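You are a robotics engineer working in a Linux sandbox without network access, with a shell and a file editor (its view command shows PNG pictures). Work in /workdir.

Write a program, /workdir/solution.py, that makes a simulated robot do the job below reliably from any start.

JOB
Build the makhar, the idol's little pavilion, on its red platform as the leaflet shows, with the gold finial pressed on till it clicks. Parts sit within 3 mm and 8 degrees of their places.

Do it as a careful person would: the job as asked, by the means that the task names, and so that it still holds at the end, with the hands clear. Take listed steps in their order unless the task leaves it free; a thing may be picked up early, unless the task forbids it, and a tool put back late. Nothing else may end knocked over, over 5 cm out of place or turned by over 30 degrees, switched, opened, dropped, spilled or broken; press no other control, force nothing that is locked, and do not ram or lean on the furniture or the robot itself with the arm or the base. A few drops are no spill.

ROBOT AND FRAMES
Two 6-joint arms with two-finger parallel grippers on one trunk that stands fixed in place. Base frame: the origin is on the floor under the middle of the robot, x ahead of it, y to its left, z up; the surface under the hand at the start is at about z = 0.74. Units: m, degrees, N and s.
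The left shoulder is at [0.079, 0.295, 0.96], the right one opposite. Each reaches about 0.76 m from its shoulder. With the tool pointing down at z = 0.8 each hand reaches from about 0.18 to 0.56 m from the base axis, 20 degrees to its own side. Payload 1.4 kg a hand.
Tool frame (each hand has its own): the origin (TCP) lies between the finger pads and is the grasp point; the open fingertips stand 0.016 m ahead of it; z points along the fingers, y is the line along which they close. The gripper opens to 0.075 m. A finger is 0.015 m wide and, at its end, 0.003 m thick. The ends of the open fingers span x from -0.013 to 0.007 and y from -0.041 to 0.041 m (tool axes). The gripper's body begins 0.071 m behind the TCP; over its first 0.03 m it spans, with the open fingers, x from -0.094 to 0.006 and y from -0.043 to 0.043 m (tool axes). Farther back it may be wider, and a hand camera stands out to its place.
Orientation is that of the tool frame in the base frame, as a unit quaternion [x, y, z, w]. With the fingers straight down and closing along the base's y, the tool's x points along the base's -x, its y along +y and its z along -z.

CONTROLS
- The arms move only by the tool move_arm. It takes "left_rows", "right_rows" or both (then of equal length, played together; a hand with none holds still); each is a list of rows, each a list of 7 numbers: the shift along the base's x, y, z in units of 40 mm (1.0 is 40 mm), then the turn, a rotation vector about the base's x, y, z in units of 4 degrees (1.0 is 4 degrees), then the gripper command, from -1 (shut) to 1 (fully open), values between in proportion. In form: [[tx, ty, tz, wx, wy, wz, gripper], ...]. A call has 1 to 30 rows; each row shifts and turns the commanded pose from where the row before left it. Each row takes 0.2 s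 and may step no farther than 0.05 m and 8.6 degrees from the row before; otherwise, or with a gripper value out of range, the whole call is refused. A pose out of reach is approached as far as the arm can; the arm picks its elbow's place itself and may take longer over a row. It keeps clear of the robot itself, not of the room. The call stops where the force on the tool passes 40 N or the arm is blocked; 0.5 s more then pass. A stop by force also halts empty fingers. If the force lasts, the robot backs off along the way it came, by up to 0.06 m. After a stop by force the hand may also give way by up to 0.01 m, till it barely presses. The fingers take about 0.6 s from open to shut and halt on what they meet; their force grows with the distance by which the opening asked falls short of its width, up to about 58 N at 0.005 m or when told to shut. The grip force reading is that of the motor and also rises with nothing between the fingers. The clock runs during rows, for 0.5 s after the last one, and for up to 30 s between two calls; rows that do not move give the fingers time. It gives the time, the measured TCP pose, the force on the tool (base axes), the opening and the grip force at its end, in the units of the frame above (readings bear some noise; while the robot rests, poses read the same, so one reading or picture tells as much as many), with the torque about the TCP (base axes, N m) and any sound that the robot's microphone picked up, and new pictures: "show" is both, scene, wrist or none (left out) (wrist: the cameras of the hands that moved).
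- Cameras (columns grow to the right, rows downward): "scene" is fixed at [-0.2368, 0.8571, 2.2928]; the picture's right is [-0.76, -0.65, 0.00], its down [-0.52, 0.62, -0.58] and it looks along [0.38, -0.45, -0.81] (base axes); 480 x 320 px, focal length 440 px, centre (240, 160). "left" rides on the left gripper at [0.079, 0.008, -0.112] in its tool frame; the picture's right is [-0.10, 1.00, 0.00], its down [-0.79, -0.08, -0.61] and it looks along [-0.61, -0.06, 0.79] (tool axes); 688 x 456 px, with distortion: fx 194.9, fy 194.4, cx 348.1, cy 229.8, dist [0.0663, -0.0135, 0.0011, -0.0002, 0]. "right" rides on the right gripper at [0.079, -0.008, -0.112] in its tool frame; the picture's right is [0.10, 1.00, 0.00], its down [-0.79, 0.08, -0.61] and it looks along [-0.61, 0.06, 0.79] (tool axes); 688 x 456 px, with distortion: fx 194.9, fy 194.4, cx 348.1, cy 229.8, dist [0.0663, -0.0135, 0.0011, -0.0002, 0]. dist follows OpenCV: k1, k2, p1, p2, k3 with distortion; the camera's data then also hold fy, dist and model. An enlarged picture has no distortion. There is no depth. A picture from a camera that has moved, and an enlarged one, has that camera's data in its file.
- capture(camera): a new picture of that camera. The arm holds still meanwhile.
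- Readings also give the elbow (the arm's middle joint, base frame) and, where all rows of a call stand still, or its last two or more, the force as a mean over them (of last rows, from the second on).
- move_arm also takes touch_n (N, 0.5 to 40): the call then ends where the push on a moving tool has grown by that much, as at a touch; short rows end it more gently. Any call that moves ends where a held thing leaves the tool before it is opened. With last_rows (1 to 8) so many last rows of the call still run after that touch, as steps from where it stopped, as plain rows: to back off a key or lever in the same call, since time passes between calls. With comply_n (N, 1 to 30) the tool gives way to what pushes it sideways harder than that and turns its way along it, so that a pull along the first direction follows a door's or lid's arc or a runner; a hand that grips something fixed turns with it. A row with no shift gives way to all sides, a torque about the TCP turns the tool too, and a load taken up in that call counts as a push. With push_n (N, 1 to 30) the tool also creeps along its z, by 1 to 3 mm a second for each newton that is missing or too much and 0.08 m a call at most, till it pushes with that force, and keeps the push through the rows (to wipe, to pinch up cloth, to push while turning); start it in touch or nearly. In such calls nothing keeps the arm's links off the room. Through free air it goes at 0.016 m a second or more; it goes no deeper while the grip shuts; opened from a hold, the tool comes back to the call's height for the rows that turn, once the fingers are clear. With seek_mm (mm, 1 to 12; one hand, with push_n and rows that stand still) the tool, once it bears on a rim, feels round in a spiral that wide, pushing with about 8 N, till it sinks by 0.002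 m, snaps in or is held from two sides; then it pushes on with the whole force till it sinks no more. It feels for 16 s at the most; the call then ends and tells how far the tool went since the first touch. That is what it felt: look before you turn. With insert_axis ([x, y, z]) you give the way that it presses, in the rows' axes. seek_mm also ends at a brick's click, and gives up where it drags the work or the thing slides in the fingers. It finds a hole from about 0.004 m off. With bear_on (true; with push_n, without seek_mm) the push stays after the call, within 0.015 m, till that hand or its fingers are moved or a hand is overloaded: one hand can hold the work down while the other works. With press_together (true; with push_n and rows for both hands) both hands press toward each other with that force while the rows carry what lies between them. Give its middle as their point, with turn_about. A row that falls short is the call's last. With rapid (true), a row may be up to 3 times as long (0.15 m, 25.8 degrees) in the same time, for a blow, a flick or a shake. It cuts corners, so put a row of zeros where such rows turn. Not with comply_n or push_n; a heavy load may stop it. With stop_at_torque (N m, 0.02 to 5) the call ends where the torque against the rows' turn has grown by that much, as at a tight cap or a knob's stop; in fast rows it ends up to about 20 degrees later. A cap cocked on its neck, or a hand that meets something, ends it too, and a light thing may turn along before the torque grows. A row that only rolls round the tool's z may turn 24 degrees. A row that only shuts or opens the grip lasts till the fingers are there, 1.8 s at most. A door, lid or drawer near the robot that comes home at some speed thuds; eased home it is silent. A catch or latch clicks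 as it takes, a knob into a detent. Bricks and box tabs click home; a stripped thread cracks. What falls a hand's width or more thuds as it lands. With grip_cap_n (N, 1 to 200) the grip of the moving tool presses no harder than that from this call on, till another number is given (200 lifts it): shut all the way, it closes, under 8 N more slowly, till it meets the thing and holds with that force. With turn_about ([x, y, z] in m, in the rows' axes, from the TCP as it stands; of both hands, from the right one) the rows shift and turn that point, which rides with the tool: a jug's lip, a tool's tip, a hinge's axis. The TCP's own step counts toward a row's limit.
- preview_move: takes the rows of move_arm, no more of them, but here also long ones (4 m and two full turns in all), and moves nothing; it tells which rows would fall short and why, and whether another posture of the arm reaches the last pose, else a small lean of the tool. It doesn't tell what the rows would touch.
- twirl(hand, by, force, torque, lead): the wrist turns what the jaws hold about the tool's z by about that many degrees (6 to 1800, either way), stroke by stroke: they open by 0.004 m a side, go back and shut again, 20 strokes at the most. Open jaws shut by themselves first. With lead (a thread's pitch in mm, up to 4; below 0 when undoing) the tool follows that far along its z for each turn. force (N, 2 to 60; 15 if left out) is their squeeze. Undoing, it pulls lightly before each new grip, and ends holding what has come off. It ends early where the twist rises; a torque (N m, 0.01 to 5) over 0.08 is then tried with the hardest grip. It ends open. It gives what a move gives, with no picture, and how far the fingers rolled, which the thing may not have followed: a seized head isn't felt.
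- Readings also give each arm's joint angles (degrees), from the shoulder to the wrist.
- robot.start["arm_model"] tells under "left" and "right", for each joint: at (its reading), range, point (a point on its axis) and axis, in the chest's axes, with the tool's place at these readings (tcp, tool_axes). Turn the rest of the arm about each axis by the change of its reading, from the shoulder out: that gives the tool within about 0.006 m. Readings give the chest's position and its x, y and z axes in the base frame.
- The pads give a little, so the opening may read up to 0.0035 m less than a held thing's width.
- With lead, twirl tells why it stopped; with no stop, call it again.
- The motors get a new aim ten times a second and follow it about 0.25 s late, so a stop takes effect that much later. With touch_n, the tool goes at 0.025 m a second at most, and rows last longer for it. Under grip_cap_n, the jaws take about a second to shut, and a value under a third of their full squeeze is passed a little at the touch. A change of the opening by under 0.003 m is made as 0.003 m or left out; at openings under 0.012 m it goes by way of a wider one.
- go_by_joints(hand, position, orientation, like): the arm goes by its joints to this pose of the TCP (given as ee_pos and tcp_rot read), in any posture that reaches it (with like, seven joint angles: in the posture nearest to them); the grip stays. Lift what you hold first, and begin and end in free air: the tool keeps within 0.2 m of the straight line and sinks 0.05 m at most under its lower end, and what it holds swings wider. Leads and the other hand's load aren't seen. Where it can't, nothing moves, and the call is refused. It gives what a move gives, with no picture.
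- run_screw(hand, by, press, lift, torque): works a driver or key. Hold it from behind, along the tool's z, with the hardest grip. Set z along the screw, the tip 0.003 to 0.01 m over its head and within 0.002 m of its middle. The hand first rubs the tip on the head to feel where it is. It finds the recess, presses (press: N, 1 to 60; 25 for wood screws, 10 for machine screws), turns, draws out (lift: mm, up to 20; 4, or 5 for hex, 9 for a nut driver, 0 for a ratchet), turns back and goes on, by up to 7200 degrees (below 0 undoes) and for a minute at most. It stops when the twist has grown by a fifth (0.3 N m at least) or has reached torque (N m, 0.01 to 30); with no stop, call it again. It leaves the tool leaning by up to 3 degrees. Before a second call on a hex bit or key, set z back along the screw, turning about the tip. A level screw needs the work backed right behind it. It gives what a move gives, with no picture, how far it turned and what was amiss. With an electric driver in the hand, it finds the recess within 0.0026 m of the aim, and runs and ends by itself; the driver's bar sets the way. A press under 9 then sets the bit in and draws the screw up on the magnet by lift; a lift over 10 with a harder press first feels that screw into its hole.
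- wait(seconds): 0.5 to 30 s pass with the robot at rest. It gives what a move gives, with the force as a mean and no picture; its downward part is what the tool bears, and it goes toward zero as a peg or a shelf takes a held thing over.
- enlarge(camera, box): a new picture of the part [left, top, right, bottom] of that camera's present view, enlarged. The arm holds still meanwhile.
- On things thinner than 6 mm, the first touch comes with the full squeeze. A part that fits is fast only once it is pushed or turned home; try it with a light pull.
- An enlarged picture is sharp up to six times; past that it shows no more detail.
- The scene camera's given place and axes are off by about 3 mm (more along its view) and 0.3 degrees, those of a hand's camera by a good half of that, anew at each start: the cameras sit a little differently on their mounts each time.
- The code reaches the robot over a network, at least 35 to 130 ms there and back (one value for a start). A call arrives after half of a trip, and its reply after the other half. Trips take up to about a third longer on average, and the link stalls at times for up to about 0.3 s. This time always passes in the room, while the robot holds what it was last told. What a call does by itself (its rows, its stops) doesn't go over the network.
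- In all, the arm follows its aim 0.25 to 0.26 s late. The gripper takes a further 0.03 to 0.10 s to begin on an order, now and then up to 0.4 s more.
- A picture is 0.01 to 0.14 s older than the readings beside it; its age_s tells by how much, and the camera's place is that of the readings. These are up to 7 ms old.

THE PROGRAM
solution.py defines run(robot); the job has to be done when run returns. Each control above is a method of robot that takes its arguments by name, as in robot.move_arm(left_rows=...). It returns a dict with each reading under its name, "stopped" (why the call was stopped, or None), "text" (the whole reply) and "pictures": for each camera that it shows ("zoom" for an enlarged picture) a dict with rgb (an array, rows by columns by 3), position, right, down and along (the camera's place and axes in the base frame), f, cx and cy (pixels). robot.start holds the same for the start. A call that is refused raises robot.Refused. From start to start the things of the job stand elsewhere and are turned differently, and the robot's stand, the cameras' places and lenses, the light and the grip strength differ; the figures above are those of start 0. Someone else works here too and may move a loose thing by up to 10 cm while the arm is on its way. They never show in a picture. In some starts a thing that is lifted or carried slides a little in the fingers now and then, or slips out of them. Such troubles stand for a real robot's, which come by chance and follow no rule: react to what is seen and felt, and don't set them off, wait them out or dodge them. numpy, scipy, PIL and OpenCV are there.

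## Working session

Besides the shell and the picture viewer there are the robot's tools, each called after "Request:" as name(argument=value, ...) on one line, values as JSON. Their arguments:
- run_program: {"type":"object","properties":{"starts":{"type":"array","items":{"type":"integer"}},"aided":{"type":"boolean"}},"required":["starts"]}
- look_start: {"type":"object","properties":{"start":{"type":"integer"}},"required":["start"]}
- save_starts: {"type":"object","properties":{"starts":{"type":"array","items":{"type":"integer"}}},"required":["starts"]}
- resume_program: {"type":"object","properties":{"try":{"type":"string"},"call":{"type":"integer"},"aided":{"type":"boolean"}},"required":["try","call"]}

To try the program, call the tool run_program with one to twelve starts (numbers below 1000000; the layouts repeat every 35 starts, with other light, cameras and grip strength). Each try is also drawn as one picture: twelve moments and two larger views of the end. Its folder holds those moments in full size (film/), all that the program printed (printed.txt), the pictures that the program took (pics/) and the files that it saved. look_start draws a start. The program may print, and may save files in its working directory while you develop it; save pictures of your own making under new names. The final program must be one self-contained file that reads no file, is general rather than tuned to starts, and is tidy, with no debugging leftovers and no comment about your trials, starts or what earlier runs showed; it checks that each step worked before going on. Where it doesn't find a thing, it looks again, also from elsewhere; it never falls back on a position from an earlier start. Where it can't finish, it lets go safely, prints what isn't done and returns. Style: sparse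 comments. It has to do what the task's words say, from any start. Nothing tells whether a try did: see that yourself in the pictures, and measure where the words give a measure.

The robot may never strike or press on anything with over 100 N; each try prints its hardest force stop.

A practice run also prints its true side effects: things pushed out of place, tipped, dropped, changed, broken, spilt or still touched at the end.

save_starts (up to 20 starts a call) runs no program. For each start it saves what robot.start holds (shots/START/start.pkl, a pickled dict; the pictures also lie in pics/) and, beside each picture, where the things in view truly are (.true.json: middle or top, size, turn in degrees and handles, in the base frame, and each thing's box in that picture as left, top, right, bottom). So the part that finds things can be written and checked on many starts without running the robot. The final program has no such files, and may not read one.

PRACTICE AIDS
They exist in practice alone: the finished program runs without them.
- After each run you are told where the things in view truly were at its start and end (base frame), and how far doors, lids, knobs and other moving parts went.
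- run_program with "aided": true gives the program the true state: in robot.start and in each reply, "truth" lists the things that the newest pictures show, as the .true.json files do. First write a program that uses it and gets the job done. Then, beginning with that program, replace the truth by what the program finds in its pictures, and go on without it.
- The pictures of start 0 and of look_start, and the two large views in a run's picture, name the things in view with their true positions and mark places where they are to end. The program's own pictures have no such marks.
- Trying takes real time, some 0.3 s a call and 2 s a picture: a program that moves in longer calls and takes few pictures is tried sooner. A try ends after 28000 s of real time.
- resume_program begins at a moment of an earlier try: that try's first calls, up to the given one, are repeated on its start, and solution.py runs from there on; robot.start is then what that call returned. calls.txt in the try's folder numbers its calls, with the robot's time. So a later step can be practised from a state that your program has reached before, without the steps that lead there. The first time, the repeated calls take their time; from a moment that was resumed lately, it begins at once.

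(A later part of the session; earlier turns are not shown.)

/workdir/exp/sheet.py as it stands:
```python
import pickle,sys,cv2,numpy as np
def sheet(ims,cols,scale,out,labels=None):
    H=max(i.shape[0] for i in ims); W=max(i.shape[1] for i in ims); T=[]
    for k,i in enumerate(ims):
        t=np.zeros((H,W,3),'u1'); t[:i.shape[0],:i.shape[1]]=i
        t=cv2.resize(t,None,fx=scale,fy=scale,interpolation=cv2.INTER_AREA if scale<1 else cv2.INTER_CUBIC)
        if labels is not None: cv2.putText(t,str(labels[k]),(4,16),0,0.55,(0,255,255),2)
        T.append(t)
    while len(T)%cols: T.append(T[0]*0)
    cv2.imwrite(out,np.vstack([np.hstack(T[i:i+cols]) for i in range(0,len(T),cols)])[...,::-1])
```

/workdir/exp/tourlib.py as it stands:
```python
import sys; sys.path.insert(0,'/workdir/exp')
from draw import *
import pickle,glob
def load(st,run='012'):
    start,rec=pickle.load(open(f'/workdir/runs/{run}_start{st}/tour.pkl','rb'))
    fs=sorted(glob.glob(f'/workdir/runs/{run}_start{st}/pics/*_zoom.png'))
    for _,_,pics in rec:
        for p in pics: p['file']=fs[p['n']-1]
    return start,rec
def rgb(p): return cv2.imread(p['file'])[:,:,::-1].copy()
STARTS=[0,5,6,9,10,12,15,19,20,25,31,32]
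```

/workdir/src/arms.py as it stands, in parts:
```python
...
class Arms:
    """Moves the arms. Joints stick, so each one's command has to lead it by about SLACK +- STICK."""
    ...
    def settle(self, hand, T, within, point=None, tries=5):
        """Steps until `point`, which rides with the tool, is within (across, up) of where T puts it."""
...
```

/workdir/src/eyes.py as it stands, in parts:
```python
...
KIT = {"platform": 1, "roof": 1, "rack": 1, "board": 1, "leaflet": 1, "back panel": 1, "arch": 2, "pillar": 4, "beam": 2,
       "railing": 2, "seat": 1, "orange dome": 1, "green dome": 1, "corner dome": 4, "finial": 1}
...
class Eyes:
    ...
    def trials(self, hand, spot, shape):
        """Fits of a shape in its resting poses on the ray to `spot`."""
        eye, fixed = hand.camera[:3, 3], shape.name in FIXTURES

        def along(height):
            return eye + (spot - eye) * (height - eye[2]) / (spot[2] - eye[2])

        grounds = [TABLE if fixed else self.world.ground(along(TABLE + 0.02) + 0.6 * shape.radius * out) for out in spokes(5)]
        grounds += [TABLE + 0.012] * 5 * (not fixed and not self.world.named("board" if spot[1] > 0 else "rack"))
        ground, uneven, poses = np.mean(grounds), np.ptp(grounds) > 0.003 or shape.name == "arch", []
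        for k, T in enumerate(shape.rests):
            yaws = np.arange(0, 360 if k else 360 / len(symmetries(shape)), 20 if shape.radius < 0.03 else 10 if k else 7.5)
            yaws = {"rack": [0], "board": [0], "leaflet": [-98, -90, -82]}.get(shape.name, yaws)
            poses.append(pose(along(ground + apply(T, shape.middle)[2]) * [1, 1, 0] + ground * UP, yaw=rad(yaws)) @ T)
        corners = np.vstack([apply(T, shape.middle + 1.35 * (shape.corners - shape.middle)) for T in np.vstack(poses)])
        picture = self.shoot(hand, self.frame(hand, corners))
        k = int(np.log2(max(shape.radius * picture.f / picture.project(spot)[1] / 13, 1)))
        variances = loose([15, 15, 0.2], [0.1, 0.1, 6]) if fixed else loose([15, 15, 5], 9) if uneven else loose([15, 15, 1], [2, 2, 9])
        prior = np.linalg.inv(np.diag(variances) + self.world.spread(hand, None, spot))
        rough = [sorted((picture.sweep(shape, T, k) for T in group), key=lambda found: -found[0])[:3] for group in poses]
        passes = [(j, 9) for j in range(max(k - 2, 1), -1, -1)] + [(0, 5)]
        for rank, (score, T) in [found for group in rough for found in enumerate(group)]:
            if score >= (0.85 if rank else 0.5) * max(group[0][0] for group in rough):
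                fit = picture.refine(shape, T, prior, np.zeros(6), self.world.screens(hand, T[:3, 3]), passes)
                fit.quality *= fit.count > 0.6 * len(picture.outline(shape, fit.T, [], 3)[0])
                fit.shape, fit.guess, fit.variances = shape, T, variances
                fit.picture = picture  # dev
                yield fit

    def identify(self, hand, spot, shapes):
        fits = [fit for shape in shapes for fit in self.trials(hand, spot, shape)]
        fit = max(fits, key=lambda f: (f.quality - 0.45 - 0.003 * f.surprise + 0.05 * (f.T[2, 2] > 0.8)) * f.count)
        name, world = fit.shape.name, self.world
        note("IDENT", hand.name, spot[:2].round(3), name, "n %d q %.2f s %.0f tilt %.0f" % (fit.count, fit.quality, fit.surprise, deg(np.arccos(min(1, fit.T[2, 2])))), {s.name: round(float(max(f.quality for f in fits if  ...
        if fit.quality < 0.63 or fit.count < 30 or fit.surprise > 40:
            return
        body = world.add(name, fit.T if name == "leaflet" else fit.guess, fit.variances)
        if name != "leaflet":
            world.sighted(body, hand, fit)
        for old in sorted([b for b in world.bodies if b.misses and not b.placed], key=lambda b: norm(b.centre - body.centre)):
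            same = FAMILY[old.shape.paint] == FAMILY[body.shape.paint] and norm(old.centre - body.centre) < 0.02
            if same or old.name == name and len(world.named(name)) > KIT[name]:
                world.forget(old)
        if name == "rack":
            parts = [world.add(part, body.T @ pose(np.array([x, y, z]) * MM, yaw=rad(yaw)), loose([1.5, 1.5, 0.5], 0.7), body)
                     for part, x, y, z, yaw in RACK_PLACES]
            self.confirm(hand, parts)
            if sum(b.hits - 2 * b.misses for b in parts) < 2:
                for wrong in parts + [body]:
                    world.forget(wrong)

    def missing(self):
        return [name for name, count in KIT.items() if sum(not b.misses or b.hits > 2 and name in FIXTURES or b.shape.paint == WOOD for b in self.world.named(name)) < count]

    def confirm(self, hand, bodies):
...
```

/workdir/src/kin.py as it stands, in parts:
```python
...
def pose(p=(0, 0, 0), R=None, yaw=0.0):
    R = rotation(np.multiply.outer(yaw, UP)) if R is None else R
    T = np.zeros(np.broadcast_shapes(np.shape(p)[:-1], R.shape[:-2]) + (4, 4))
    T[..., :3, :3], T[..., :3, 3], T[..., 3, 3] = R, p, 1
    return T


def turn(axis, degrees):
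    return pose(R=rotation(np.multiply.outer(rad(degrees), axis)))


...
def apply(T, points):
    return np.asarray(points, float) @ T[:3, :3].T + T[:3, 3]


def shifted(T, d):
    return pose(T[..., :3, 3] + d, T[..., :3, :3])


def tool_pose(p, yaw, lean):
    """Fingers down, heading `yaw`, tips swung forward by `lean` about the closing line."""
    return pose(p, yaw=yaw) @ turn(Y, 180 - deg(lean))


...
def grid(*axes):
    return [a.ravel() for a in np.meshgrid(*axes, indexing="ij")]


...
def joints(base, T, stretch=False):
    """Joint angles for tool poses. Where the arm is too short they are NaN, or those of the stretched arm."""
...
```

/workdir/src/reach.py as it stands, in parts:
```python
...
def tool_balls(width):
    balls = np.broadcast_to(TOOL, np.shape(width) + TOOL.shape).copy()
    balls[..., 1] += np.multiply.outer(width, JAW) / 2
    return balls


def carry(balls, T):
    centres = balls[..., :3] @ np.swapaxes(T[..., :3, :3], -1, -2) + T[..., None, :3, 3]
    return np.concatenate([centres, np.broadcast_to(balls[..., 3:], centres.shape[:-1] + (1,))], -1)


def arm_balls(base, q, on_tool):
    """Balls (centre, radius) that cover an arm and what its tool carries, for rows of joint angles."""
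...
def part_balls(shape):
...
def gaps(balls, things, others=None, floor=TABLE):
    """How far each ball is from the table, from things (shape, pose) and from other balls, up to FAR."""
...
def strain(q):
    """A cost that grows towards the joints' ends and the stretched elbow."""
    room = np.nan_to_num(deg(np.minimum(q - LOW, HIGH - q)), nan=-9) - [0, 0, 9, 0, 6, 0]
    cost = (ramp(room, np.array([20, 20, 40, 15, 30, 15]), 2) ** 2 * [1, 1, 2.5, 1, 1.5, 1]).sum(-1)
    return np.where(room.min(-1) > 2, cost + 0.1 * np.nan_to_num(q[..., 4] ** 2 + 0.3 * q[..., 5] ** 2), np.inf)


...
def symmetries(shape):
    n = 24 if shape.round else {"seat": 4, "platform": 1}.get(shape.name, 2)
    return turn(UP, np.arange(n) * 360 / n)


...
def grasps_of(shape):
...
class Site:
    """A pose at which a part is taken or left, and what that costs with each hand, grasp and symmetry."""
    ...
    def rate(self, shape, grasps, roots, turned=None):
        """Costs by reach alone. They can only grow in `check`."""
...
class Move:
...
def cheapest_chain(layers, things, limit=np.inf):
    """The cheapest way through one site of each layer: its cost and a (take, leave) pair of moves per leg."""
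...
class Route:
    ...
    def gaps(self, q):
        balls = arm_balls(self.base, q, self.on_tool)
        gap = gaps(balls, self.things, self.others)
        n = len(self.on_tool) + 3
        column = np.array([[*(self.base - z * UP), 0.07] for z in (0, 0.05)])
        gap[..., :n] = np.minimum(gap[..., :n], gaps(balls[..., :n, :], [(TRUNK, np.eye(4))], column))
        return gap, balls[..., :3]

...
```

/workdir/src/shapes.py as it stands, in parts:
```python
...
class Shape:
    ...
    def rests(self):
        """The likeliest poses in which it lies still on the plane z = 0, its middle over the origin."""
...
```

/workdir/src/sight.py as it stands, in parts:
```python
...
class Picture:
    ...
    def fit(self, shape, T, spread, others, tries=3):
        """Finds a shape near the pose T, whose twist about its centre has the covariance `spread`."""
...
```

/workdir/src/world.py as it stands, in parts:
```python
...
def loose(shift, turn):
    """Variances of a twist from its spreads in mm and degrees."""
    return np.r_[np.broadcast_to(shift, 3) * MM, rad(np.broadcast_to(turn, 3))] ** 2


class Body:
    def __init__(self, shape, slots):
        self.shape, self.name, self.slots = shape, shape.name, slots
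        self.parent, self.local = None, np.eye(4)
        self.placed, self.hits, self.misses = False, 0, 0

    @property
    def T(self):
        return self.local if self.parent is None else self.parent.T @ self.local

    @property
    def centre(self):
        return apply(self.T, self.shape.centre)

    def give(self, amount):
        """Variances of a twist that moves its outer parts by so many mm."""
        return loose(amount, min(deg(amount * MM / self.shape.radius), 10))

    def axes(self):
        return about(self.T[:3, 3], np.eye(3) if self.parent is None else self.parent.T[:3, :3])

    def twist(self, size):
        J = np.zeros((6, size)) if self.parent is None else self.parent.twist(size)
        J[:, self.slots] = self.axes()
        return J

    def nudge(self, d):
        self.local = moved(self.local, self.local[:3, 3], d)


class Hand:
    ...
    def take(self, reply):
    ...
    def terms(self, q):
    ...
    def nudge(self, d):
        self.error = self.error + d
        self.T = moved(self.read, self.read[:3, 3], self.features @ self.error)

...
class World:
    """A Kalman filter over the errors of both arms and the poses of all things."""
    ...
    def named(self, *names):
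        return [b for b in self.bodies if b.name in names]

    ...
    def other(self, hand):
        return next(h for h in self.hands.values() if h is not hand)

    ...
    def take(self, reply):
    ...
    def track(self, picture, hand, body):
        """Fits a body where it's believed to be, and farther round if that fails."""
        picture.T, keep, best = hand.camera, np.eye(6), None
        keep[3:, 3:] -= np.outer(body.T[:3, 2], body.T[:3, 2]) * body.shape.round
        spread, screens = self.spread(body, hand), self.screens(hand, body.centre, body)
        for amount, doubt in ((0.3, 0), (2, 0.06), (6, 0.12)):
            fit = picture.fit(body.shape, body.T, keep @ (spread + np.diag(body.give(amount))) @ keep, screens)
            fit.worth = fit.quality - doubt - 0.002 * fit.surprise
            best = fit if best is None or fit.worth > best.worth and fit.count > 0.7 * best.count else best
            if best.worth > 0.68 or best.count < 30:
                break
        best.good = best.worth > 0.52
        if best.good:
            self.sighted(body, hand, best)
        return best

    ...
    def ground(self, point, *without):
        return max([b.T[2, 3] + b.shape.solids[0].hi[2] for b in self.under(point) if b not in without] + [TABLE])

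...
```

View /tmp/a.png

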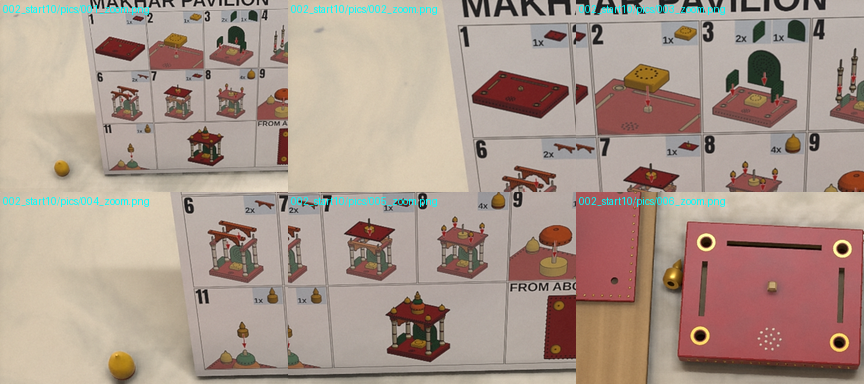

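```bash
cd /workdir && export OPENBLAS_NUM_THREADS=1 && python3 - <<'E'
import re
s=open('src/world.py').read()
s=s.replace("""            fit.worth = fit.quality - doubt - 0.002 * fit.surprise
""","""            taken = any(norm(apply(fit.T, body.shape.centre) - b.centre) < 0.012 for b in self.named(body.name) if b is not body)
            fit.worth = fit.quality - doubt - 0.002 * fit.surprise - taken
""")
open('src/world.py','w').write(s)
E
grep -h leaflet /tmp/s5/out.txt /tmp/s12/out.txt /tmp/s19/out.txt| grep IDENT | cut -c1-170; python3 - <<'E'
import pickle,sys,glob,numpy as np
for f in sorted(glob.glob('/workdir/exp/lay*.pkl')+glob.glob('/workdir/runs/014*/lay.pkl')):
    L=pickle.load(open(f,'rb'))[0]; d={n:T for n,T,_ in L}
    print(f[-14:],[ (n[:4],(d[n][:2,3]*1000).round().tolist(),round(np.degrees(np.arctan2(d[n][1,0],d[n][0,0])))) for n in ('leaflet','rack','platform') if n in d])
E
```

```text
IDENT left [0.62 0.52] leaflet n 144 q 0.08 s 1 tilt 0 {'leaflet': 0.09} #4
IDENT left [0.61 0.39] leaflet n 173 q 0.09 s 0 tilt 0 {'leaflet': 0.09} #5
IDENT right [ 0.68 -0.29] beam n 65 q 0.49 s 9 tilt 6 {'leaflet': 0.0, 'beam': 0.5} #35
IDENT right [ 0.68 -0.22] beam n 94 q 0.55 s 5 tilt 4 {'leaflet': 0.0, 'beam': 0.55} #36
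IDENT left [0.6  0.39] beam n 110 q 0.41 s 1 tilt 2 {'leaflet': 0.19, 'beam': 0.44} #60
IDENT right [ 0.68 -0.27] beam n 73 q 0.31 s 6 tilt 5 {'leaflet': 0.0, 'beam': 0.31} #78
IDENT right [ 0.71 -0.09] beam n 89 q 0.32 s 5 tilt 5 {'leaflet': 0.0, 'beam': 0.36} #79
IDENT right [ 0.67 -0.23] leaflet n 147 q 0.70 s 45 tilt 0 {'leaflet': 0.7, 'beam': 0.46} #87
IDENT right [ 0.79 -0.17] leaflet n 132 q 0.69 s 45 tilt 1 {'leaflet': 0.7, 'beam': 0.37} #88
IDENT right [ 0.67 -0.3 ] leaflet n 149 q 0.71 s 45 tilt 0 {'leaflet': 0.71, 'beam': 0.46} #89
IDENT right [ 0.78 -0.24] leaflet n 146 q 0.73 s 45 tilt 0 {'leaflet': 0.73, 'beam': 0.35} #90
IDENT right [ 0.69 -0.07] leaflet n 132 q 0.29 s 4 tilt 0 {'leaflet': 0.29, 'beam': 0.27} #91
IDENT left [0.6 0.4] beam n 137 q 0.37 s 0 tilt 1 {'leaflet': 0.17, 'beam': 0.41} #94
IDENT right [ 0.68 -0.27] leaflet n 193 q 0.71 s 58 tilt 1 {'leaflet': 0.71, 'beam': 0.45} #97
IDENT right [ 0.79 -0.15] leaflet n 192 q 0.68 s 44 tilt 0 {'leaflet': 0.68, 'beam': 0.28} #98
IDENT right [ 0.78 -0.25] leaflet n 190 q 0.43 s 8 tilt 0 {'leaflet': 0.43, 'beam': 0.42} #99
IDENT right [ 0.69 -0.06] beam n 130 q 0.23 s 2 tilt 4 {'leaflet': 0.26, 'beam': 0.25} #100
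IDENT left [0.62 0.42] beam n 141 q 0.42 s 1 tilt 2 {'roof': 0.33, 'leaflet': 0.0, 'beam': 0.44} #101
IDENT right [ 0.67 -0.24] leaflet n 76 q 0.57 s 18 tilt 1 {'roof': 0.26, 'leaflet': 0.57, 'beam': 0.4} #103
IDENT left [0.65 0.44] beam n 65 q 0.57 s 6 tilt 96 {'leaflet': 0.3, 'beam': 0.57} #107
IDENT right [ 0.8  -0.18] beam n 123 q 0.53 s 7 tilt 5 {'roof': 0.24, 'leaflet': 0.0, 'beam': 0.56} #80
IDENT right [ 0.8  -0.15] leaflet n 172 q 0.70 s 44 tilt 0 {'leaflet': 0.7, 'beam': 0.55} #86
IDENT left [0.74 0.67] beam n 50 q 0.55 s 5 tilt 84 {'leaflet': 0.0, 'beam': 0.55} #90
IDENT left [0.7 0.5] beam n 93 q 0.31 s 4 tilt 84 {'leaflet': 0.0, 'beam': 0.31} #91
IDENT left [0.73 0.52] beam n 140 q 0.48 s 1 tilt 1 {'leaflet': 0.13, 'beam': 0.48} #95
IDENT left [0.68 0.57] beam n 145 q 0.29 s 3 tilt 4 {'leaflet': 0.11, 'beam': 0.31} #96
IDENT left [0.69 0.55] roof n 165 q 0.18 s 0 tilt 141 {'roof': 0.18, 'leaflet': 0.0} #5
IDENT right [ 0.76 -0.14] beam n 77 q 0.38 s 3 tilt 3 {'roof': 0.22, 'leaflet': 0.0, 'beam': 0.38} #34
IDENT right [ 0.77 -0.14] beam n 60 q 0.69 s 3 tilt 88 {'leaflet': 0.0, 'beam': 0.69} #71
IDENT left [ 0.75 -0.2 ] leaflet n 159 q 0.72 s 25 tilt 0 {'leaflet': 0.72, 'beam': 0.55} #77
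r/exp/lay0.pkl [('leaf', [689.0, 40.0], -90), ('rack', [473.0, -224.0], 0), ('plat', [491.0, 73.0], -92)]
/exp/lay10.pkl [('leaf', [687.0, -68.0], -88), ('rack', [469.0, -331.0], 0), ('plat', [474.0, -50.0], -91)]
/exp/lay12.pkl [('rack', [529.0, -276.0], 0), ('plat', [475.0, 5.0], -80)]
/exp/lay15.pkl [('leaf', [689.0, -53.0], -93), ('rack', [478.0, -278.0], 0), ('plat', [470.0, -5.0], 13)]
/exp/lay19.pkl [('leaf', [678.0, -34.0], -87), ('rack', [471.0, -375.0], 0), ('plat', [523.0, -90.0], -101)]
/exp/lay20.pkl [('leaf', [721.0, 179.0], -90), ('rack', [508.0, -169.0], 0), ('plat', [561.0, 113.0], -94)]
/exp/lay25.pkl [('leaf', [675.0, -40.0], -89), ('rack', [484.0, -270.0], 0), ('plat', [492.0, 30.0], -90)]
/exp/lay31.pkl [('leaf', [666.0, -19.0], -93), ('rack', [472.0, -325.0], 0), ('plat', [466.0, -55.0], 168)]
/exp/lay32.pkl [('leaf', [687.0, -18.0], -88), ('rack', [478.0, -271.0], 0), ('plat', [519.0, 10.0], 78)]
r/exp/lay5.pkl [('rack', [410.0, -380.0], 0), ('plat', [427.0, -109.0], -9)]
r/exp/lay6.pkl [('leaf', [676.0, -78.0], -89), ('rack', [476.0, -323.0], 0), ('plat', [462.0, -42.0], -95)]
r/exp/lay9.pkl [('leaf', [723.0, 68.0], -86), ('rack', [523.0, -227.0], 0), ('plat', [483.0, 69.0], 15)]
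tart15/lay.pkl [('leaf', [666.0, -57.0], -94), ('rack', [474.0, -278.0], 0), ('plat', [469.0, -5.0], 13)]
tart20/lay.pkl [('leaf', [725.0, 171.0], -89), ('plat', [571.0, 113.0], -94)]
tart25/lay.pkl [('leaf', [653.0, -26.0], -87), ('rack', [472.0, -270.0], 0), ('plat', [486.0, 29.0], -91)]
start6/lay.pkl [('leaf', [681.0, -82.0], -89), ('rack', [474.0, -325.0], 0), ('plat', [461.0, -44.0], -95)]
```

```bash
cd /workdir && export OPENBLAS_NUM_THREADS=1 && python3 - <<'E'
s=open('src/eyes.py').read()
s=s.replace("""        variances = loose([15, 15, 0.2], [0.1, 0.1, 6]) if fixed else loose([15, 15, 5], 9) if uneven else loose([15, 15, 1], [2, 2, 9])
""","""        variances = loose([0, 0, 0.2], [0.1, 0.1, 6]) if fixed else loose([0, 0, 5], 9) if uneven else loose([0, 0, 1], [2, 2, 9])
        variances[:2] = max(0.015, shape.radius / 6) ** 2
""")
s=s.replace("""        if fit.quality < 0.63 or fit.count < 30 or fit.surprise > 40:
""","""        if fit.quality < 0.63 or fit.count < 30 or fit.surprise > 40 or not (fit.shape.round or name in self.missing()):
""")
s=s.replace("""        return [name for name, count in KIT.items() if sum(not b.misses or b.hits > 2 and name in FIXTURES or b.shape.paint == WOOD for b in self.world.named(name)) < count]
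""","""        return [name for name, count in KIT.items() if sum(not b.doubtful for b in self.world.named(name)) < count]
""")
open('src/eyes.py','w').write(s)
s=open('src/world.py').read()
s=s.replace("""    def give(self, amount):""","""    @property
    def doubtful(self):
        trusted = self.placed or self.shape.paint == WOOD or self.name in FIXTURES and self.hits > 2
        return self.misses > 0 and not trusted

    def give(self, amount):""")
open('src/world.py','w').write(s)
E
(python3 exp/survey_off.py 0 5 6 9 10 12 > /tmp/o1 2>&1 &  python3 exp/survey_off.py 15 19 20 25 31 32 > /tmp/o2 2>&1; wait); grep -hv '^  ' /tmp/o1 /tmp/o2 | cut -c1-250; cut -c1-150 runs/014_start20/out.txt | grep -E "IDENT.*rack|END"
```

```text
0 views 11 calls 101 cpu 6 missing ['corner dome'] extra ['finial'] weak [('leaflet', 0, 0)] err med 0.6 [('corner dome', 378), ('corner dome', 276)]
5 views 11 calls 115 cpu 6 missing ['corner dome'] extra ['finial'] weak [('leaflet', 0, 0)] err med 0.4 [('corner dome', 133)]
6 views 11 calls 119 cpu 7 missing ['leaflet', 'corner dome'] extra ['finial'] weak [] err med 0.5 []
9 views 11 calls 99 cpu 5 missing ['corner dome'] extra ['finial'] weak [('leaflet', 0, 0)] err med 0.5 []
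10 views 11 calls 101 cpu 4 missing ['corner dome'] extra ['finial'] weak [('leaflet', 0, 0)] err med 0.4 []
12 views 11 calls 113 cpu 7 missing ['leaflet', 'corner dome'] extra ['finial'] weak [] err med 0.4 [('corner dome', 164)]
15 views 11 calls 103 cpu 5 missing ['corner dome'] extra ['finial'] weak [('leaflet', 0, 0)] err med 0.5 []
19 views 11 calls 104 cpu 5 missing ['corner dome'] extra ['finial'] weak [('leaflet', 0, 0)] err med 0.6 []
20 views 11 calls 108 cpu 8 missing ['corner dome'] extra ['finial'] weak [('leaflet', 0, 0)] err med 0.6 [('arch', 211)]
25 views 11 calls 104 cpu 6 missing ['corner dome'] extra ['finial'] weak [('leaflet', 0, 0)] err med 0.6 []
31 views 11 calls 103 cpu 6 missing ['corner dome'] extra ['finial'] weak [('leaflet', 0, 0), ('finial', 1, 0)] err med 0.4 [('corner dome', 90), ('corner dome', 77)]
32 views 11 calls 99 cpu 5 missing ['corner dome'] extra ['finial'] weak [('leaflet', 0, 0)] err med 0.5 [('corner dome', 105), ('corner dome', 162)]
IDENT right [ 0.27 -0.15] rack n 142 q 0.40 s 4 tilt 0 {'rack': 0.4} #27
IDENT left [ 0.28 -0.11] rack n 178 q 0.33 s 2 tilt 0 {'rack': 0.33} #50
IDENT left [ 0.6  -0.67] rack n 151 q 0.34 s 2 tilt 0 {'rack': 0.34} #51
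IDENT left [ 0.47 -0.62] rack n 133 q 0.61 s 8 tilt 0 {'rack': 0.61} #76
IDENT right [ 0.66 -0.14] rack n 164 q 0.33 s 2 tilt 0 {'rack': 0.33} #92
IDENT right [ 0.6  -0.21] rack n 129 q 0.40 s 4 tilt 1 {'rack': 0.4} #104
IDENT right [ 0.26 -0.36] rack n 106 q 0.34 s 0 tilt 0 {'rack': 0.34} #113
IDENT right [ 0.46 -0.15] rack n 95 q 0.23 s 0 tilt 0 {'rack': 0.23} #114
END 88 s 111 missing ['rack', 'back panel', 'arch', 'pillar', 'beam', 'railing'] extra [] weak [('leaflet', 0, 0), ('board', 1, 1)]
END cor(392,516,18 t1) fin(430,136,8 t90) cor(491,473,20 t4) ora(421,378,17 t1) gre(420,453,15 t1) sea(411,293,17 t0) cor(705,495,15 t1) cor(381,580,1
```

```bash
cd /workdir && grep -h "IDENT.*leaflet" /tmp/s6/out.txt /tmp/s12/out.txt | grep -v " 0.[3-6][0-9 ]*\]" | cut -c1-130 | head -20
```

```text
IDENT right [ 0.77 -0.21] beam n 91 q 0.36 s 4 tilt 6 {'leaflet': 0.0, 'beam': 0.37} #34
IDENT right [ 0.75 -0.22] leaflet n 138 q 0.75 s 47 tilt 0 {'leaflet': 0.75, 'beam': 0.45} #80
IDENT right [ 0.75 -0.16] leaflet n 140 q 0.73 s 59 tilt 0 {'leaflet': 0.73, 'beam': 0.47} #81
IDENT right [ 0.77 -0.01] beam n 87 q 0.33 s 1 tilt 89 {'leaflet': 0.27, 'beam': 0.33} #82
IDENT right [ 0.75 -0.2 ] leaflet n 174 q 0.67 s 60 tilt 1 {'roof': 0.18, 'leaflet': 0.67, 'beam': 0.52} #88
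IDENT right [ 0.85 -0.17] leaflet n 174 q 0.66 s 48 tilt 1 {'leaflet': 0.66, 'beam': 0.37} #89
IDENT right [ 0.8  -0.18] beam n 125 q 0.53 s 7 tilt 6 {'roof': 0.26, 'leaflet': 0.0, 'beam': 0.55} #82
IDENT right [ 0.79 -0.15] leaflet n 172 q 0.68 s 42 tilt 1 {'roof': 0.3, 'leaflet': 0.68, 'beam': 0.56} #89
```

```bash
cd /workdir && export OPENBLAS_NUM_THREADS=1 && python3 - <<'E'
s=open('src/eyes.py').read()
s=s.replace("""        variances = loose([0, 0, 0.2], [0.1, 0.1, 6]) if fixed else loose([0, 0, 5], 9) if uneven else loose([0, 0, 1], [2, 2, 9])
""","""        exact = fixed and shape.name != "leaflet"
        variances = loose(0.2, [0.1, 0.1, 6]) if exact else loose(5, 9) if uneven else loose(1, [2, 2, 9])
""")
open('src/eyes.py','w').write(s)
E
(python3 exp/survey_off.py 0 5 6 9 10 12 > /tmp/o1 2>&1 &  python3 exp/survey_off.py 15 19 20 25 31 32 > /tmp/o2 2>&1; wait); grep -hv '^  ' /tmp/o1 /tmp/o2 | cut -c1-60; grep -h '^  ' /tmp/o1 /tmp/o2
```

```text
0 views 11 calls 101 cpu 6 missing ['corner dome'] extra ['f
5 views 11 calls 115 cpu 6 missing ['corner dome'] extra ['f
6 views 11 calls 101 cpu 5 missing ['corner dome'] extra ['f
9 views 11 calls 99 cpu 5 missing ['corner dome'] extra ['fi
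10 views 11 calls 101 cpu 5 missing ['corner dome'] extra ['
12 views 11 calls 106 cpu 7 missing ['corner dome'] extra ['
15 views 11 calls 103 cpu 6 missing ['corner dome'] extra ['
19 views 11 calls 104 cpu 5 missing ['corner dome'] extra ['
20 views 11 calls 108 cpu 8 missing ['corner dome'] extra ['
25 views 11 calls 104 cpu 6 missing ['corner dome'] extra ['
31 views 11 calls 103 cpu 7 missing ['corner dome'] extra ['
32 views 11 calls 99 cpu 6 missing ['corner dome'] extra ['f
     ora(361,324,23 t0) gre(457,549,11 t13) sea(320,241,20 t179) fin(469,474,29 t29) fin(343,465,30 t27) cor(684,299,15 t0) fin(526,525,10 t90) fin(360,152,10 t89)
     ora(304,171,23 t0) gre(406,402,10 t0) sea(268,82,20 t0) fin(349,91,22 t89) fin(563,294,22 t107) fin(320,292,33 t22) cor(437,378,9 t108) fin(304,362,17 t27)
     ora(362,226,23 t0) gre(361,301,23 t0) sea(352,141,20 t179) cor(537,352,27 t0) fin(408,76,10 t90) cor(537,447,15 t0) cor(266,404,10 t108) fin(694,330,11 t99)
     ora(420,323,23 t0) gre(421,400,24 t12) sea(361,245,19 t160) fin(489,222,22 t90) fin(592,451,19 t120) fin(407,476,20 t120) fin(386,553,8 t111) fin(660,157,9 t103)
     ora(359,215,23 t0) gre(347,426,10 t1) sea(295,123,17 t157) fin(355,284,30 t23) fin(481,451,8 t110) fin(499,56,8 t112) fin(691,203,10 t101) fin(539,415,12 t96)
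     ora(411,276,23 t0) gre(411,351,22 t0) sea(401,191,20 t179) fin(481,236,22 t88) fin(492,344,20 t111) fin(465,476,8 t112) cor(324,377,9 t106) cor(721,412,12 t89)
     ora(367,274,23 t0) gre(428,509,11 t0) fin(417,409,27 t20) fin(374,493,7 t113) fin(324,453,18 t28) fin(675,350,10 t89) fin(508,131,12 t84) sea(304,199,18 t162)
     ora(362,176,23 t0) gre(394,409,11 t0) sea(352,91,20 t0) fin(406,300,30 t9) fin(438,62,22 t89) cor(422,387,11 t88) fin(688,235,14 t86) cor(275,376,12 t88)
     ora(413,378,23 t0) gre(412,453,22 t1) sea(403,292,20 t179) fin(388,524,20 t113) fin(421,136,10 t90) fin(483,472,31 t8) fin(703,496,17 t22) fin(377,586,18 t1)
     ora(369,276,23 t0) gre(510,484,11 t0) sea(292,397,15 t14) cor(378,429,27 t1) fin(360,-49,10 t89) cor(433,484,11 t88) cor(669,252,15 t0) fin(509,423,31 t8)
     ora(364,226,23 t0) gre(364,302,22 t0) sea(353,141,20 t179) fin(439,108,22 t89) cor(451,445,9 t109) cor(672,273,15 t0) fin(374,435,18 t27) fin(468,360,31 t5)
     ora(363,287,24 t0) gre(408,512,13 t14) sea(353,202,20 t0) fin(417,359,29 t26) fin(474,419,20 t119) cor(313,369,27 t1) fin(375,26,10 t89) fin(697,378,10 t90)
```

```bash
cd /workdir && export OPENBLAS_NUM_THREADS=1 && cat > src/plans.py <<'E'
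from eyes import *

# the leaflet's steps: part, its places on the platform, height, heading, how deep it goes on
STEPS = [("seat", [PEG_AT], DECK, 0, 10), ("back panel", [(0, 55)], DECK - 12, 0, 12), ("railing", [(-78, 0), (78, 0)], DECK - 12, 90, 12),
         ("pillar", POSTS, DECK, 0, 14), ("beam", [(-78, 0), (78, 0)], 180, 90, 45), ("arch", [(0, 55), (0, -55)], 192, 0, 33),
         ("roof", [(0, 0)], 204, 0, 21), ("corner dome", POSTS, 210, 0, 15), ("orange dome", [(0, 0)], 230, 0, 58),
         ("green dome", [(0, 0)], 253.6, 0, 34.4), ("finial", [(0, 0)], 274.2, 0, 13.8)]


class Goal:
    def __init__(self, name, at, z, yaw, depth):
        self.name, self.local, self.depth = name, pose(np.r_[at, z] * MM, yaw=rad(yaw)), depth * MM
        self.part = None


class Planner:
    """Chooses hands and grasps, with a stop on the table or a handover where one grasp won't do."""

    def __init__(self, arms):
        self.arms, self.world = arms, arms.world

    def rated(self, site, shape, grasps):
        return site.rate(shape, grasps, [hand.root for hand in self.world.hands.values()])

    def target(self, goal, platform):
        return Site("goal", platform @ goal.local, goal.depth + 0.015)

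    def clearings(self, part):
        """A few level, empty spots to put a part down on."""
        front = max(b.T[0, 3] for b in self.world.named("rack", "board")) - 0.2
        spots = np.stack(grid(np.arange(front + part.shape.radius, 0.56, 0.015), np.arange(-0.6, 0.6, 0.015), 0), 1)
        room = np.full(len(spots), 0.08)
        for body in self.world.bodies:
            local = apply(inv(body.T), spots + body.centre[2] * UP)
            outside = np.maximum(body.shape.lo - local, local - body.shape.hi)
            if body is not part:
                room = np.minimum(room, (abs(outside[:, :2].max(1)) + 0.015 if body.name == "board" else outside.max(1)) - part.shape.radius)
        found = {(norm(spots[:, :2] - [0.36, y], axis=1) - 2 * room + (room < 0.022)).argmin() for y in (0, 0.14, -0.14)}
        return [spots[k] + self.world.ground(spots[k], part) * UP for k in found if room[k] > 0.022]

    def stops(self, part):
        sites, shape = [], part.shape
        for spot in self.clearings(part):
            for k, T in enumerate(shape.rests):
                feet = apply(T, shape.corners)
                steady = np.ptp(feet[feet[:, 2] < 0.3 * MM], axis=0)[:2].min() > apply(T, shape.middle)[2]
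                if steady or shape.round and k == len(shape.rests) - 1:
                    for yaw in np.arange(0, 360 if k else 360 / len(symmetries(shape)), 45):
                        sites.append(Site("table", pose(spot, yaw=rad(yaw)) @ T, 0.03, 2 if steady else 4))
        return sites

    def handovers(self, part, grasps, holds, things):
        """Sites at which the other hand can take a part from one of the holds (cost, hand, grasp, width, pick)."""
        sites = []
        for cost, hand, grasp, width, pick in holds:
            side = np.sign(hand.base[1])
            x, z, yaw, lean, roll = grid((0.3, 0.38, 0.46), (0.92, 1.02, 1.12), (-20, -50, -80), (20, 50, 85), (-80, -40, 0, 40, 80))
            tools = tool_pose((0, 0, 0), side * rad(yaw), rad(lean)) @ turn(UP, roll)
            tools = shifted(tools, np.stack([x, 0 * x, z], 1) - tools[:, :3, :3] @ apply(inv(grasp), part.shape.centre))
            q = joints(hand.root, np.stack([tools, shifted(tools, -FAR * tools[:, :3, 2])], 1))
            effort, seen = strain(q).mean(1), set()
            on_tool = np.vstack([tool_balls(min(width + 0.013, OPEN)), carry(part_balls(part.shape), inv(grasp))])
            for k in np.argsort(effort):
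                kind = yaw[k], lean[k], roll[k]
                if effort[k] < 1 and kind not in seen and len(seen) < 60 / len(holds) and gaps(arm_balls(hand.root, q[k], on_tool), things).min() > 0.03:
                    seen.add(kind)
                    site = Site("air", tools[k] @ inv(grasp), 0, cost + effort[k] + 2.5)
                    site.hands, site.giver = [self.world.other(hand).name], (pick, tools[k])
                    site.others = arm_balls(hand.root, q[k], on_tool[:len(TOOL)]).reshape(-1, 4) + [0, 0, 0, 0.004]
                    sites.append(self.rated(site, part.shape, grasps))
        return sites

    def onward(self, part, sources, target, things, best=(np.inf, [])):
        """The cheapest chain from some sites to the target, with up to two stops on the table."""
        best, stops = min(best, cheapest_chain([sources, [target]], things, best[0]), key=lambda found: found[0]), []
        for count in (1, 2):
            if best[0] > min(site.extra for site in sources) + 3.5 * count:
                stops = stops or [self.rated(site, part.shape, target.grasps) for site in self.stops(part)]
                best = min(best, cheapest_chain([sources] + [stops] * count + [[target]], things, best[0]), key=lambda found: found[0])
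        return best

    def from_rest(self, part, target):
        """The cost of bringing a lying or standing part to the target, and the first grasp."""
        things, grasps = self.world.things(part), grasps_of(part.shape)
        self.rated(target, part.shape, grasps)
        for skews in ([0], [-12, 12, -24, 24]):
            sources = [self.rated(Site("rest", part.T, 0.03, abs(skew) / 8, skew), part.shape, grasps) for skew in skews]
            cost, legs = self.onward(part, sources, target, things)
            self.legs = legs  # dev
            first = legs[0][0] if legs else None
            holds = [hold for site in sources for hold in self.holds(site, things)] if cost > 4 and part.shape.radius > 0.035 else []
            if holds:
                airs = self.handovers(part, grasps, sorted(holds, key=lambda hold: hold[0])[:6], things)
                cost, legs = self.onward(part, airs, target, things, (cost, [])) if airs else (cost, [])
                first = legs[0][0].site.giver[0] if legs else first
                self.legs = legs or self.legs  # dev
            if first:
                break
        return cost, first

    def holds(self, site, things):
        """A few good and unlike ways to pick a part up."""
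        found, extra = [], np.tile(site.grasps.costs, (2, 1))
        while len(found) < 6:
            total = site.cost.min(2) + extra
            h, g = np.unravel_index(total.argmin(), total.shape)
            if total[h, g] == np.inf:
                break
            if site.settle(h, g, extra[h], things):
                pick, tools = Move(site, h, g), site.grasps.tools
                found.append((total[h, g] + site.extra, self.world.hands[pick.hand], tools[g], pick.width, pick))
                extra[h, norm((tools - tools[g]) * [1, 1, 1, 30], axis=(1, 2)) < 0.9] = np.inf
        return found
E
cat > exp/plan_off.py <<'E'
import sys,time,pickle; sys.path[:0]=['/workdir/exp','/workdir/src']
from plans import *
class R: start=pickle.load(open('/workdir/shots/0/start.pkl','rb'))
def world(st):
    W=World(); A=Arms(R,W); f=f'/workdir/runs/014_start{st}/lay.pkl' if st in(6,15,25) else f'/workdir/exp/lay{st}.pkl'
    L,errs=pickle.load(open(f,'rb'))
    for h,e in zip(W.hands.values(),errs): h.error=e; h.nudge(0)
    fins=sorted([T[1,3] for n,T,_ in L if n=='finial'])
    for n,T,_ in L:
        if n=='finial' and T[1,3]>fins[0]:
            n='corner dome'; c=apply(T,SHAPES[n].middle); g=W.ground(c); k=0 if T[2,2]>.7 else 3
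            T=pose([*c[:2],g],yaw=np.arctan2(T[1,2],T[0,2]))@SHAPES[n].rests[k]
        if n=='seat' and T[2,2]<0: T=T@pose([0,0,.018])@turn(X,180)
        W.add(n,T,loose(1,1))
    return W,A
def lean(T): return round(deg(np.arccos(-T[2,2])))
def one(st,shift=None):
    W,A=world(st); P=Planner(A); plat=W.named('platform')[0]; out=[]; t0=time.time()
    if shift is not None: plat.local=shifted(plat.local,shift)
    for name,places,z,yaw,depth in STEPS:
        goals=sorted([Goal(name,at,z,yaw,depth) for at in places],key=lambda g:-(plat.T@g.local)[0,3]-.3*(plat.T@g.local)[1,3]*(-1 if 'dome' in name else 1))
        for g in goals:
            free=sorted([b for b in W.named(name) if not b.placed],key=lambda b:b.T[2,2]<.7)
            if not free: out.append(name[:3]+' none'); continue
            part=free[0]; t=time.time(); cost,first=P.from_rest(part,P.target(g,plat.T))
            out.append('%s %.1f %s'%(name[:3],cost,'+'.join(('A' if a.site.kind=='air' else '')+a.hand[0].upper()+'%d/%d'%(lean(a.tool),lean(b.tool)) for a,b in P.legs))+(' %ds'%(time.time()-t) if time.time()-t>3 else ''))
            part.local=plat.T@g.local; part.placed=True
    print(st,plat.T[:2,3].round(2),'%ds'%(time.time()-t0),' | '.join(out),flush=True)
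if __name__=='__main__':
    for st in map(int,sys.argv[1:]): one(st)
E
python3 exp/plan_off.py 6 0
```

```text
6 [ 0.46 -0.04] 3s sea 0.4 R23/22 | bac 0.4 R38/37 | rai 0.3 R30/30 | rai 0.3 R23/22 | pil 0.1 R60/60 | pil 0.1 R60/60 | pil 0.1 R60/60 | pil 0.2 R60/60 | bea 0.5 L45/45 | bea 0.1 R23/22 | arc 0.6 R45/45 | arc 0.5 R22/22 | roo 0.5 L37/38 | cor 2.9 L52/52 | cor 1.4 L39/38 | cor 1.4 L41/38 | cor 4.3 L23/90 | ora 0.8 R37/37 | gre 1.2 L37/38 | fin inf 
0 [0.49 0.07] 1s sea 0.3 L22/23 | bac 1.2 R52/52 | rai 0.2 L38/37 | rai 0.3 R22/22 | pil 0.1 L60/60 | pil 0.1 R60/60 | pil 0.1 R60/60 | pil 0.1 R60/60 | bea 0.1 L23/22 | bea 0.4 R37/37 | arc 1.5 R60/60 | arc 0.5 R45/45 | roo 0.5 L37/37 | cor 1.3 L38/37 | cor 0.6 L30/30 | cor 1.3 L37/37 | cor 1.0 L38/53 | ora 1.1 L30/30 | gre 0.5 L24/37 | fin 5.8 L30/8+L30/82
```

```bash
cd /workdir && export OPENBLAS_NUM_THREADS=1 && sed -i "s/out.append('%s %.1f %s'/cost>1.8 and out.append('%s %.1f %s'/" exp/plan_off.py && python3 exp/plan_off.py 5 9 10 12 15 19 20 25 31 32
```

```text
5 [ 0.43 -0.11] 1s cor 2.0 L45/45 | cor 4.8 L4/15+R38/52
9 [0.49 0.07] 5s rai 5.1 L38/30 | bea 4.0 AL48/60 | arc 2.0 R53/53 | arc 2.4 R23/90 | cor 6.1 L30/30+R22/67 | fin 9.5 L45/38+R22/90
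10 [ 0.47 -0.06] 4s gre 2.0 L37/37 | fin inf  3s
12 [0.47 0.01] 4s arc 5.2 AL60/45 | arc 2.2 R8/90 | cor 4.1 L52/38+R30/30 | cor 4.7 L1/15+R45/45 | cor 8.0 L46/45+L22/67
15 [ 0.47 -0.01] 1s rai 3.1 L32/30 | cor 2.6 L44/45 | fin 2.2 L32/52
19 [ 0.52 -0.09] 2s arc 3.3 R69/90 | cor 2.9 L15/15+R30/30 | cor 2.9 L15/90 | cor 6.2 L45/45+R38/52 | gre 3.7 L8/8+R38/37
20 [0.56 0.11] 3s bac inf  | arc 6.8 AL90/90 | arc 5.2 AL48/38 | cor 1.8 L52/52 | cor 2.9 L45/45
25 [0.49 0.03] 1s arc 4.7 AL60/68 | cor 2.3 L46/45
31 [ 0.47 -0.05] 1s cor 3.8 L38/38+R30/30
32 [0.52 0.01] 1s rai 3.5 L44/45 | cor 2.3 L52/53 | cor 4.4 L43/45
```

```bash
cd /workdir && python3 - <<'E'
import pickle,sys,numpy as np
sys.path[:0]=['/workdir/src','/workdir/exp']
import glob
for f in glob.glob('runs/01[0-3]*/*.pkl')[:8]: print(f)
E
head -c 1500 exp/servo4.py; grep -h -i -m3 "stop" runs/010_start8/calls.txt runs/009_start8/calls.txt | cut -c1-300; sed -n 1,5p runs/011_start13/calls.txt | cut -c1-250; cat runs/011_start13/printed.txt | cut -c1-300 | tail -8
```

```text
runs/012_start10/tour.pkl
runs/012_start31/tour.pkl
runs/011_start8/shots.pkl
runs/011_start8/log.pkl
runs/012_start6/tour.pkl
runs/012_start32/tour.pkl
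runs/012_start19/tour.pkl
runs/012_start20/tour.pkl
import sys; sys.path.insert(0,'src')
from world import *
import glob
from scipy.optimize import least_squares
np.set_printoptions(precision=2,suppress=True,linewidth=170)
P=[]
for f in sorted(glob.glob('runs/012_*/out.txt')):
    for l in open(f):
        w=l.split()
        if w[0]=='STEP': P.append(np.array(w[2:],float).reshape(5,6))
P=np.array(P)
q,lead,ahead,d,ach=P.transpose(1,0,2)
u=ahead+d
h=World().hands['left']
J=np.array([h.terms(rad(a))[:,6:12] for a in q+ach]); Ji=np.linalg.inv(J)
def soft(x,lo,hi,s): return s*np.logaddexp(0,(x-hi)/s)-s*np.logaddexp(0,(lo-x)/s)
def model(p):
    A=Ji@(np.repeat(p[:2],3)[:,None]*J); x=np.zeros_like(u)
    for _ in range(40):
        aim=u+np.einsum('nij,nj->ni',A,u-x)
        x=x+(soft(aim,p[2:8],p[8:14],np.abs(p[14:20])+.01)-x)/(1+abs(p[0]))
    return x
def show(x,name):
    e=np.einsum('nij,nj->ni',J,rad(ach-x)); print(name,(ach-x).std(0),e[:,:3].std(0)*1000,deg(e[:,3:].std(0))); 
show(d,'now')
p0=np.r_[0,0,-.2,-.85,-.5,-.6,-.35,-.3,.1,.5,.5,.4,.35,.2,[.1]*6]
r=least_squares(lambda p:((model(np.r_[0,0,p])-ach)/[.1,.17,.29,.29,.16,.16]).ravel(),p0[2:]); print(r.x); show(model(np.r_[0,0,r.x]),'plain')
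r=least_squares(lambda p:((model(p)-ach)/[.1,.17,.29,.29,.16,.16]).ravel(),p0); print(r.x); x=model(r.x); show(x,'outer')
e=np.einsum('nij,nj->ni',J,rad(ach-x)).reshape(-1,11,6)
for k in(1,2,3): print('autocorr',k,[np.corrcoef(e[:,k:,j].ravel(),e[:,:-k,j].ravel())[0,1].round(2) for j in range(6)])
print('per start', (e.reshape(12,-1,1 1.4 s move_arm
2 3.2 s move_arm
3 3.3 s enlarge
4 3.5 s enlarge
5 5.6 s move_arm
unreachable [ 0.36 -0.02  1.1 ] [ 44.  nan  nan  nan   0. -11.]
unreachable [ 0.36 -0.02  1.07] [ 44.  nan  nan  nan  -0. -11.]
unreachable [0.36 0.02 1.08] [-44.  nan  nan  nan   0.  11.]
unreachable [0.36 0.02 1.08] [-44.  nan  nan  nan   0.  11.]
unreachable [0.36 0.02 1.08] [-44.  nan  nan  nan  -0.  11.]
```

```bash
cd /workdir && export OPENBLAS_NUM_THREADS=1 && python3 - <<'E'
import pickle,sys,numpy as np
sys.path[:0]=['/workdir/src','/workdir/exp']
L=pickle.load(open('runs/011_start8/log.pkl','rb'))
print(type(L),len(L)); x=L[3]; print(type(x), [type(v) for v in x] if not isinstance(x,dict) else list(x))
for v in (x if not isinstance(x,dict) else x.values()):
    if isinstance(v,dict) and 'text' in v: print(v['text'][:1200]); print(list(v))
E
ls runs/010_start8 runs/009_start8; cat exp/draw.py | head -40
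```

```text
<class 'list'> 36
<class 'tuple'> [<class 'str'>, <class 'numpy.ndarray'>, <class 'dict'>]
time_s: 5.6
left_ee_pos: [0.5239, 0.1508, 0.8807]
left_tcp_rot: [0.16, 0.951, -0.043, 0.261]
left_ft_force: [-1.8, 0.9, 2.9]
left_torque: [0.02, 0.12, 0.06]
left_width: 0.075
left_finger_force: 0.0
left_joint angles: [17.7, 32.3, 0.0, 88.4, 28.6, 89.4, -1.3]
left_elbow: [0.2129, 0.2511, 1.183]
right_ee_pos: [0.2898, -0.414, 0.9827]
right_tcp_rot: [0.001, 1.0, -0.007, -0.011]
right_ft_force: [-0.6, -0.3, -1.2]
right_torque: [0.02, 0.01, -0.01]
right_width: 0.075
right_finger_force: 0.0
right_joint angles: [-21.9, 6.1, 0.0, 97.8, 77.0, 91.3, -21.8]
right_elbow: [0.1049, -0.3179, 1.222]
left joints allow a turn about the tool's z of: [120.0, -120.0]
chest position: [0.0, 0.0001, 0.9599]
chest axes: [[1.0, 0.0, 0.0], [0.0, 1.0, 0.0], [0.0, 0.0, 1.0]]
['stopped', 'text', 'time_s', 'left_ee_pos', 'left_tcp_rot', 'left_ft_force', 'left_torque', 'left_width', 'left_finger_force', 'left_joint angles', 'left_elbow', 'right_ee_pos', 'right_tcp_rot', 'right_ft_force', 'right_torque', 'right_width', 'right_finger_force', 'right_joint angles', 'right_elbow', "left joints allow a turn about the tool's z of", 'chest position', 'chest axes', 'truth']
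runs/009_start8:
calls.txt
film
film.png
log.pkl
out.txt
pics
printed.txt
shots.pkl
solution.py

runs/010_start8:
calls.txt
film
film.png
log.pkl
out.txt
pics
printed.txt
shots.pkl
solution.py
import sys; sys.path.insert(0,'/workdir/exp'); sys.path.insert(0,'/workdir/src')
import os; os.environ['OPENBLAS_NUM_THREADS']='1'
from sheet import *
from world import *
np.set_printoptions(precision=2,suppress=True,linewidth=170)
def overlay(pic,fits,mag=1,im=None):
    im=pic.rgb.copy() if im is None else im
    for f in fits:
        if not hasattr(f,'detail'): continue
        (P,u,n,i,o),place,score,gap,match,b=f.detail
        k=np.argmax(score*np.exp(-0.5*(gap/2.5)**2),1); g=gap[np.arange(len(u)),k]; at=u+n*(place-gap)[:,:1]
        for a,nn,gg,m in zip(at,n,g,match):
            c=(0,255,0) if m>0.5 else (0,0,255)
            cv2.circle(im,tuple(np.rint(a*16).astype(int)),16,c,-1,cv2.LINE_AA,4)
            if mag>1: cv2.line(im,tuple(np.rint(a*16).astype(int)),tuple(np.rint((a+nn*gg*mag)*16).astype(int)),c,1,cv2.LINE_AA,4)
        cv2.putText(im,'%.2f'%f.quality,tuple(np.clip(u.mean(0),20,pic.size-40).astype(int)),0,0.5,(255,255,255),2)
    return im
```

```bash
cd /workdir && export OPENBLAS_NUM_THREADS=1 && ls src && python3 - <<'E'
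import pickle,sys,numpy as np,glob
sys.path[:0]=['/workdir/src','/workdir/exp']
from world import *
np.set_printoptions(precision=2,suppress=True,linewidth=170)
for f in ['runs/010_start8/log.pkl','runs/009_start8/log.pkl','runs/011_start13/log.pkl']:
    L=pickle.load(open(f,'rb')); x=L[3]; print(f,len(L),[ (type(v).__name__, getattr(v,'shape',v if isinstance(v,str) else None)) for v in x])
rows=[]
for f in glob.glob('runs/009*/log.pkl')+glob.glob('runs/010*/log.pkl')+glob.glob('runs/011*/log.pkl'):
    for x in pickle.load(open(f,'rb')):
        if len(x)!=3 or x[0] not in HANDS or x[2]['stopped']: continue
        n,aim,r=x; h=World().hands[n]; h.take(r)
        lead=joints(h.base,aim,True)-joints(h.base,h.read,True)
        tau=h.terms(h.q)[:,6:12].T@np.r_[r[n+'_ft_force'],r[n+'_torque']]
        rows.append((lead,tau))
R=np.array(rows); print(R.shape)
for j in range(6):
    a,b=np.polyfit(R[:,0,j],R[:,1,j],1); print(j,'k %.1f off %.2f corr %.2f sd lead %.2f sd tau %.2f'%(a,b,np.corrcoef(R[:,0,j],R[:,1,j])[0,1],deg(R[:,0,j].std()),R[:,1,j].std()))
E
```

```text
__pycache__
arms.py
eyes.py
kin.py
plans.py
reach.py
shapes.py
sight.py
world.py
runs/010_start8/log.pkl 57 [('str', 'left'), ('ndarray', (4, 4)), ('dict', None)]
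runs/009_start8/log.pkl 62 [('str', 'left'), ('ndarray', (4, 4)), ('dict', None)]
runs/011_start13/log.pkl 116 [('str', 'left'), ('ndarray', (4, 4)), ('dict', None)]
(358, 2, 6)
0 k -40.5 off 0.03 corr -0.54 sd lead 0.26 sd tau 0.34
1 k -32.2 off -0.15 corr -0.50 sd lead 0.87 sd tau 0.98
2 k -64.9 off 0.11 corr -0.66 sd lead 0.72 sd tau 1.25
3 k -8.3 off -0.05 corr -0.16 sd lead 0.96 sd tau 0.87
4 k -8.2 off -0.03 corr -0.46 sd lead 0.48 sd tau 0.15
5 k -5.0 off 0.01 corr -0.37 sd lead 0.38 sd tau 0.09
```

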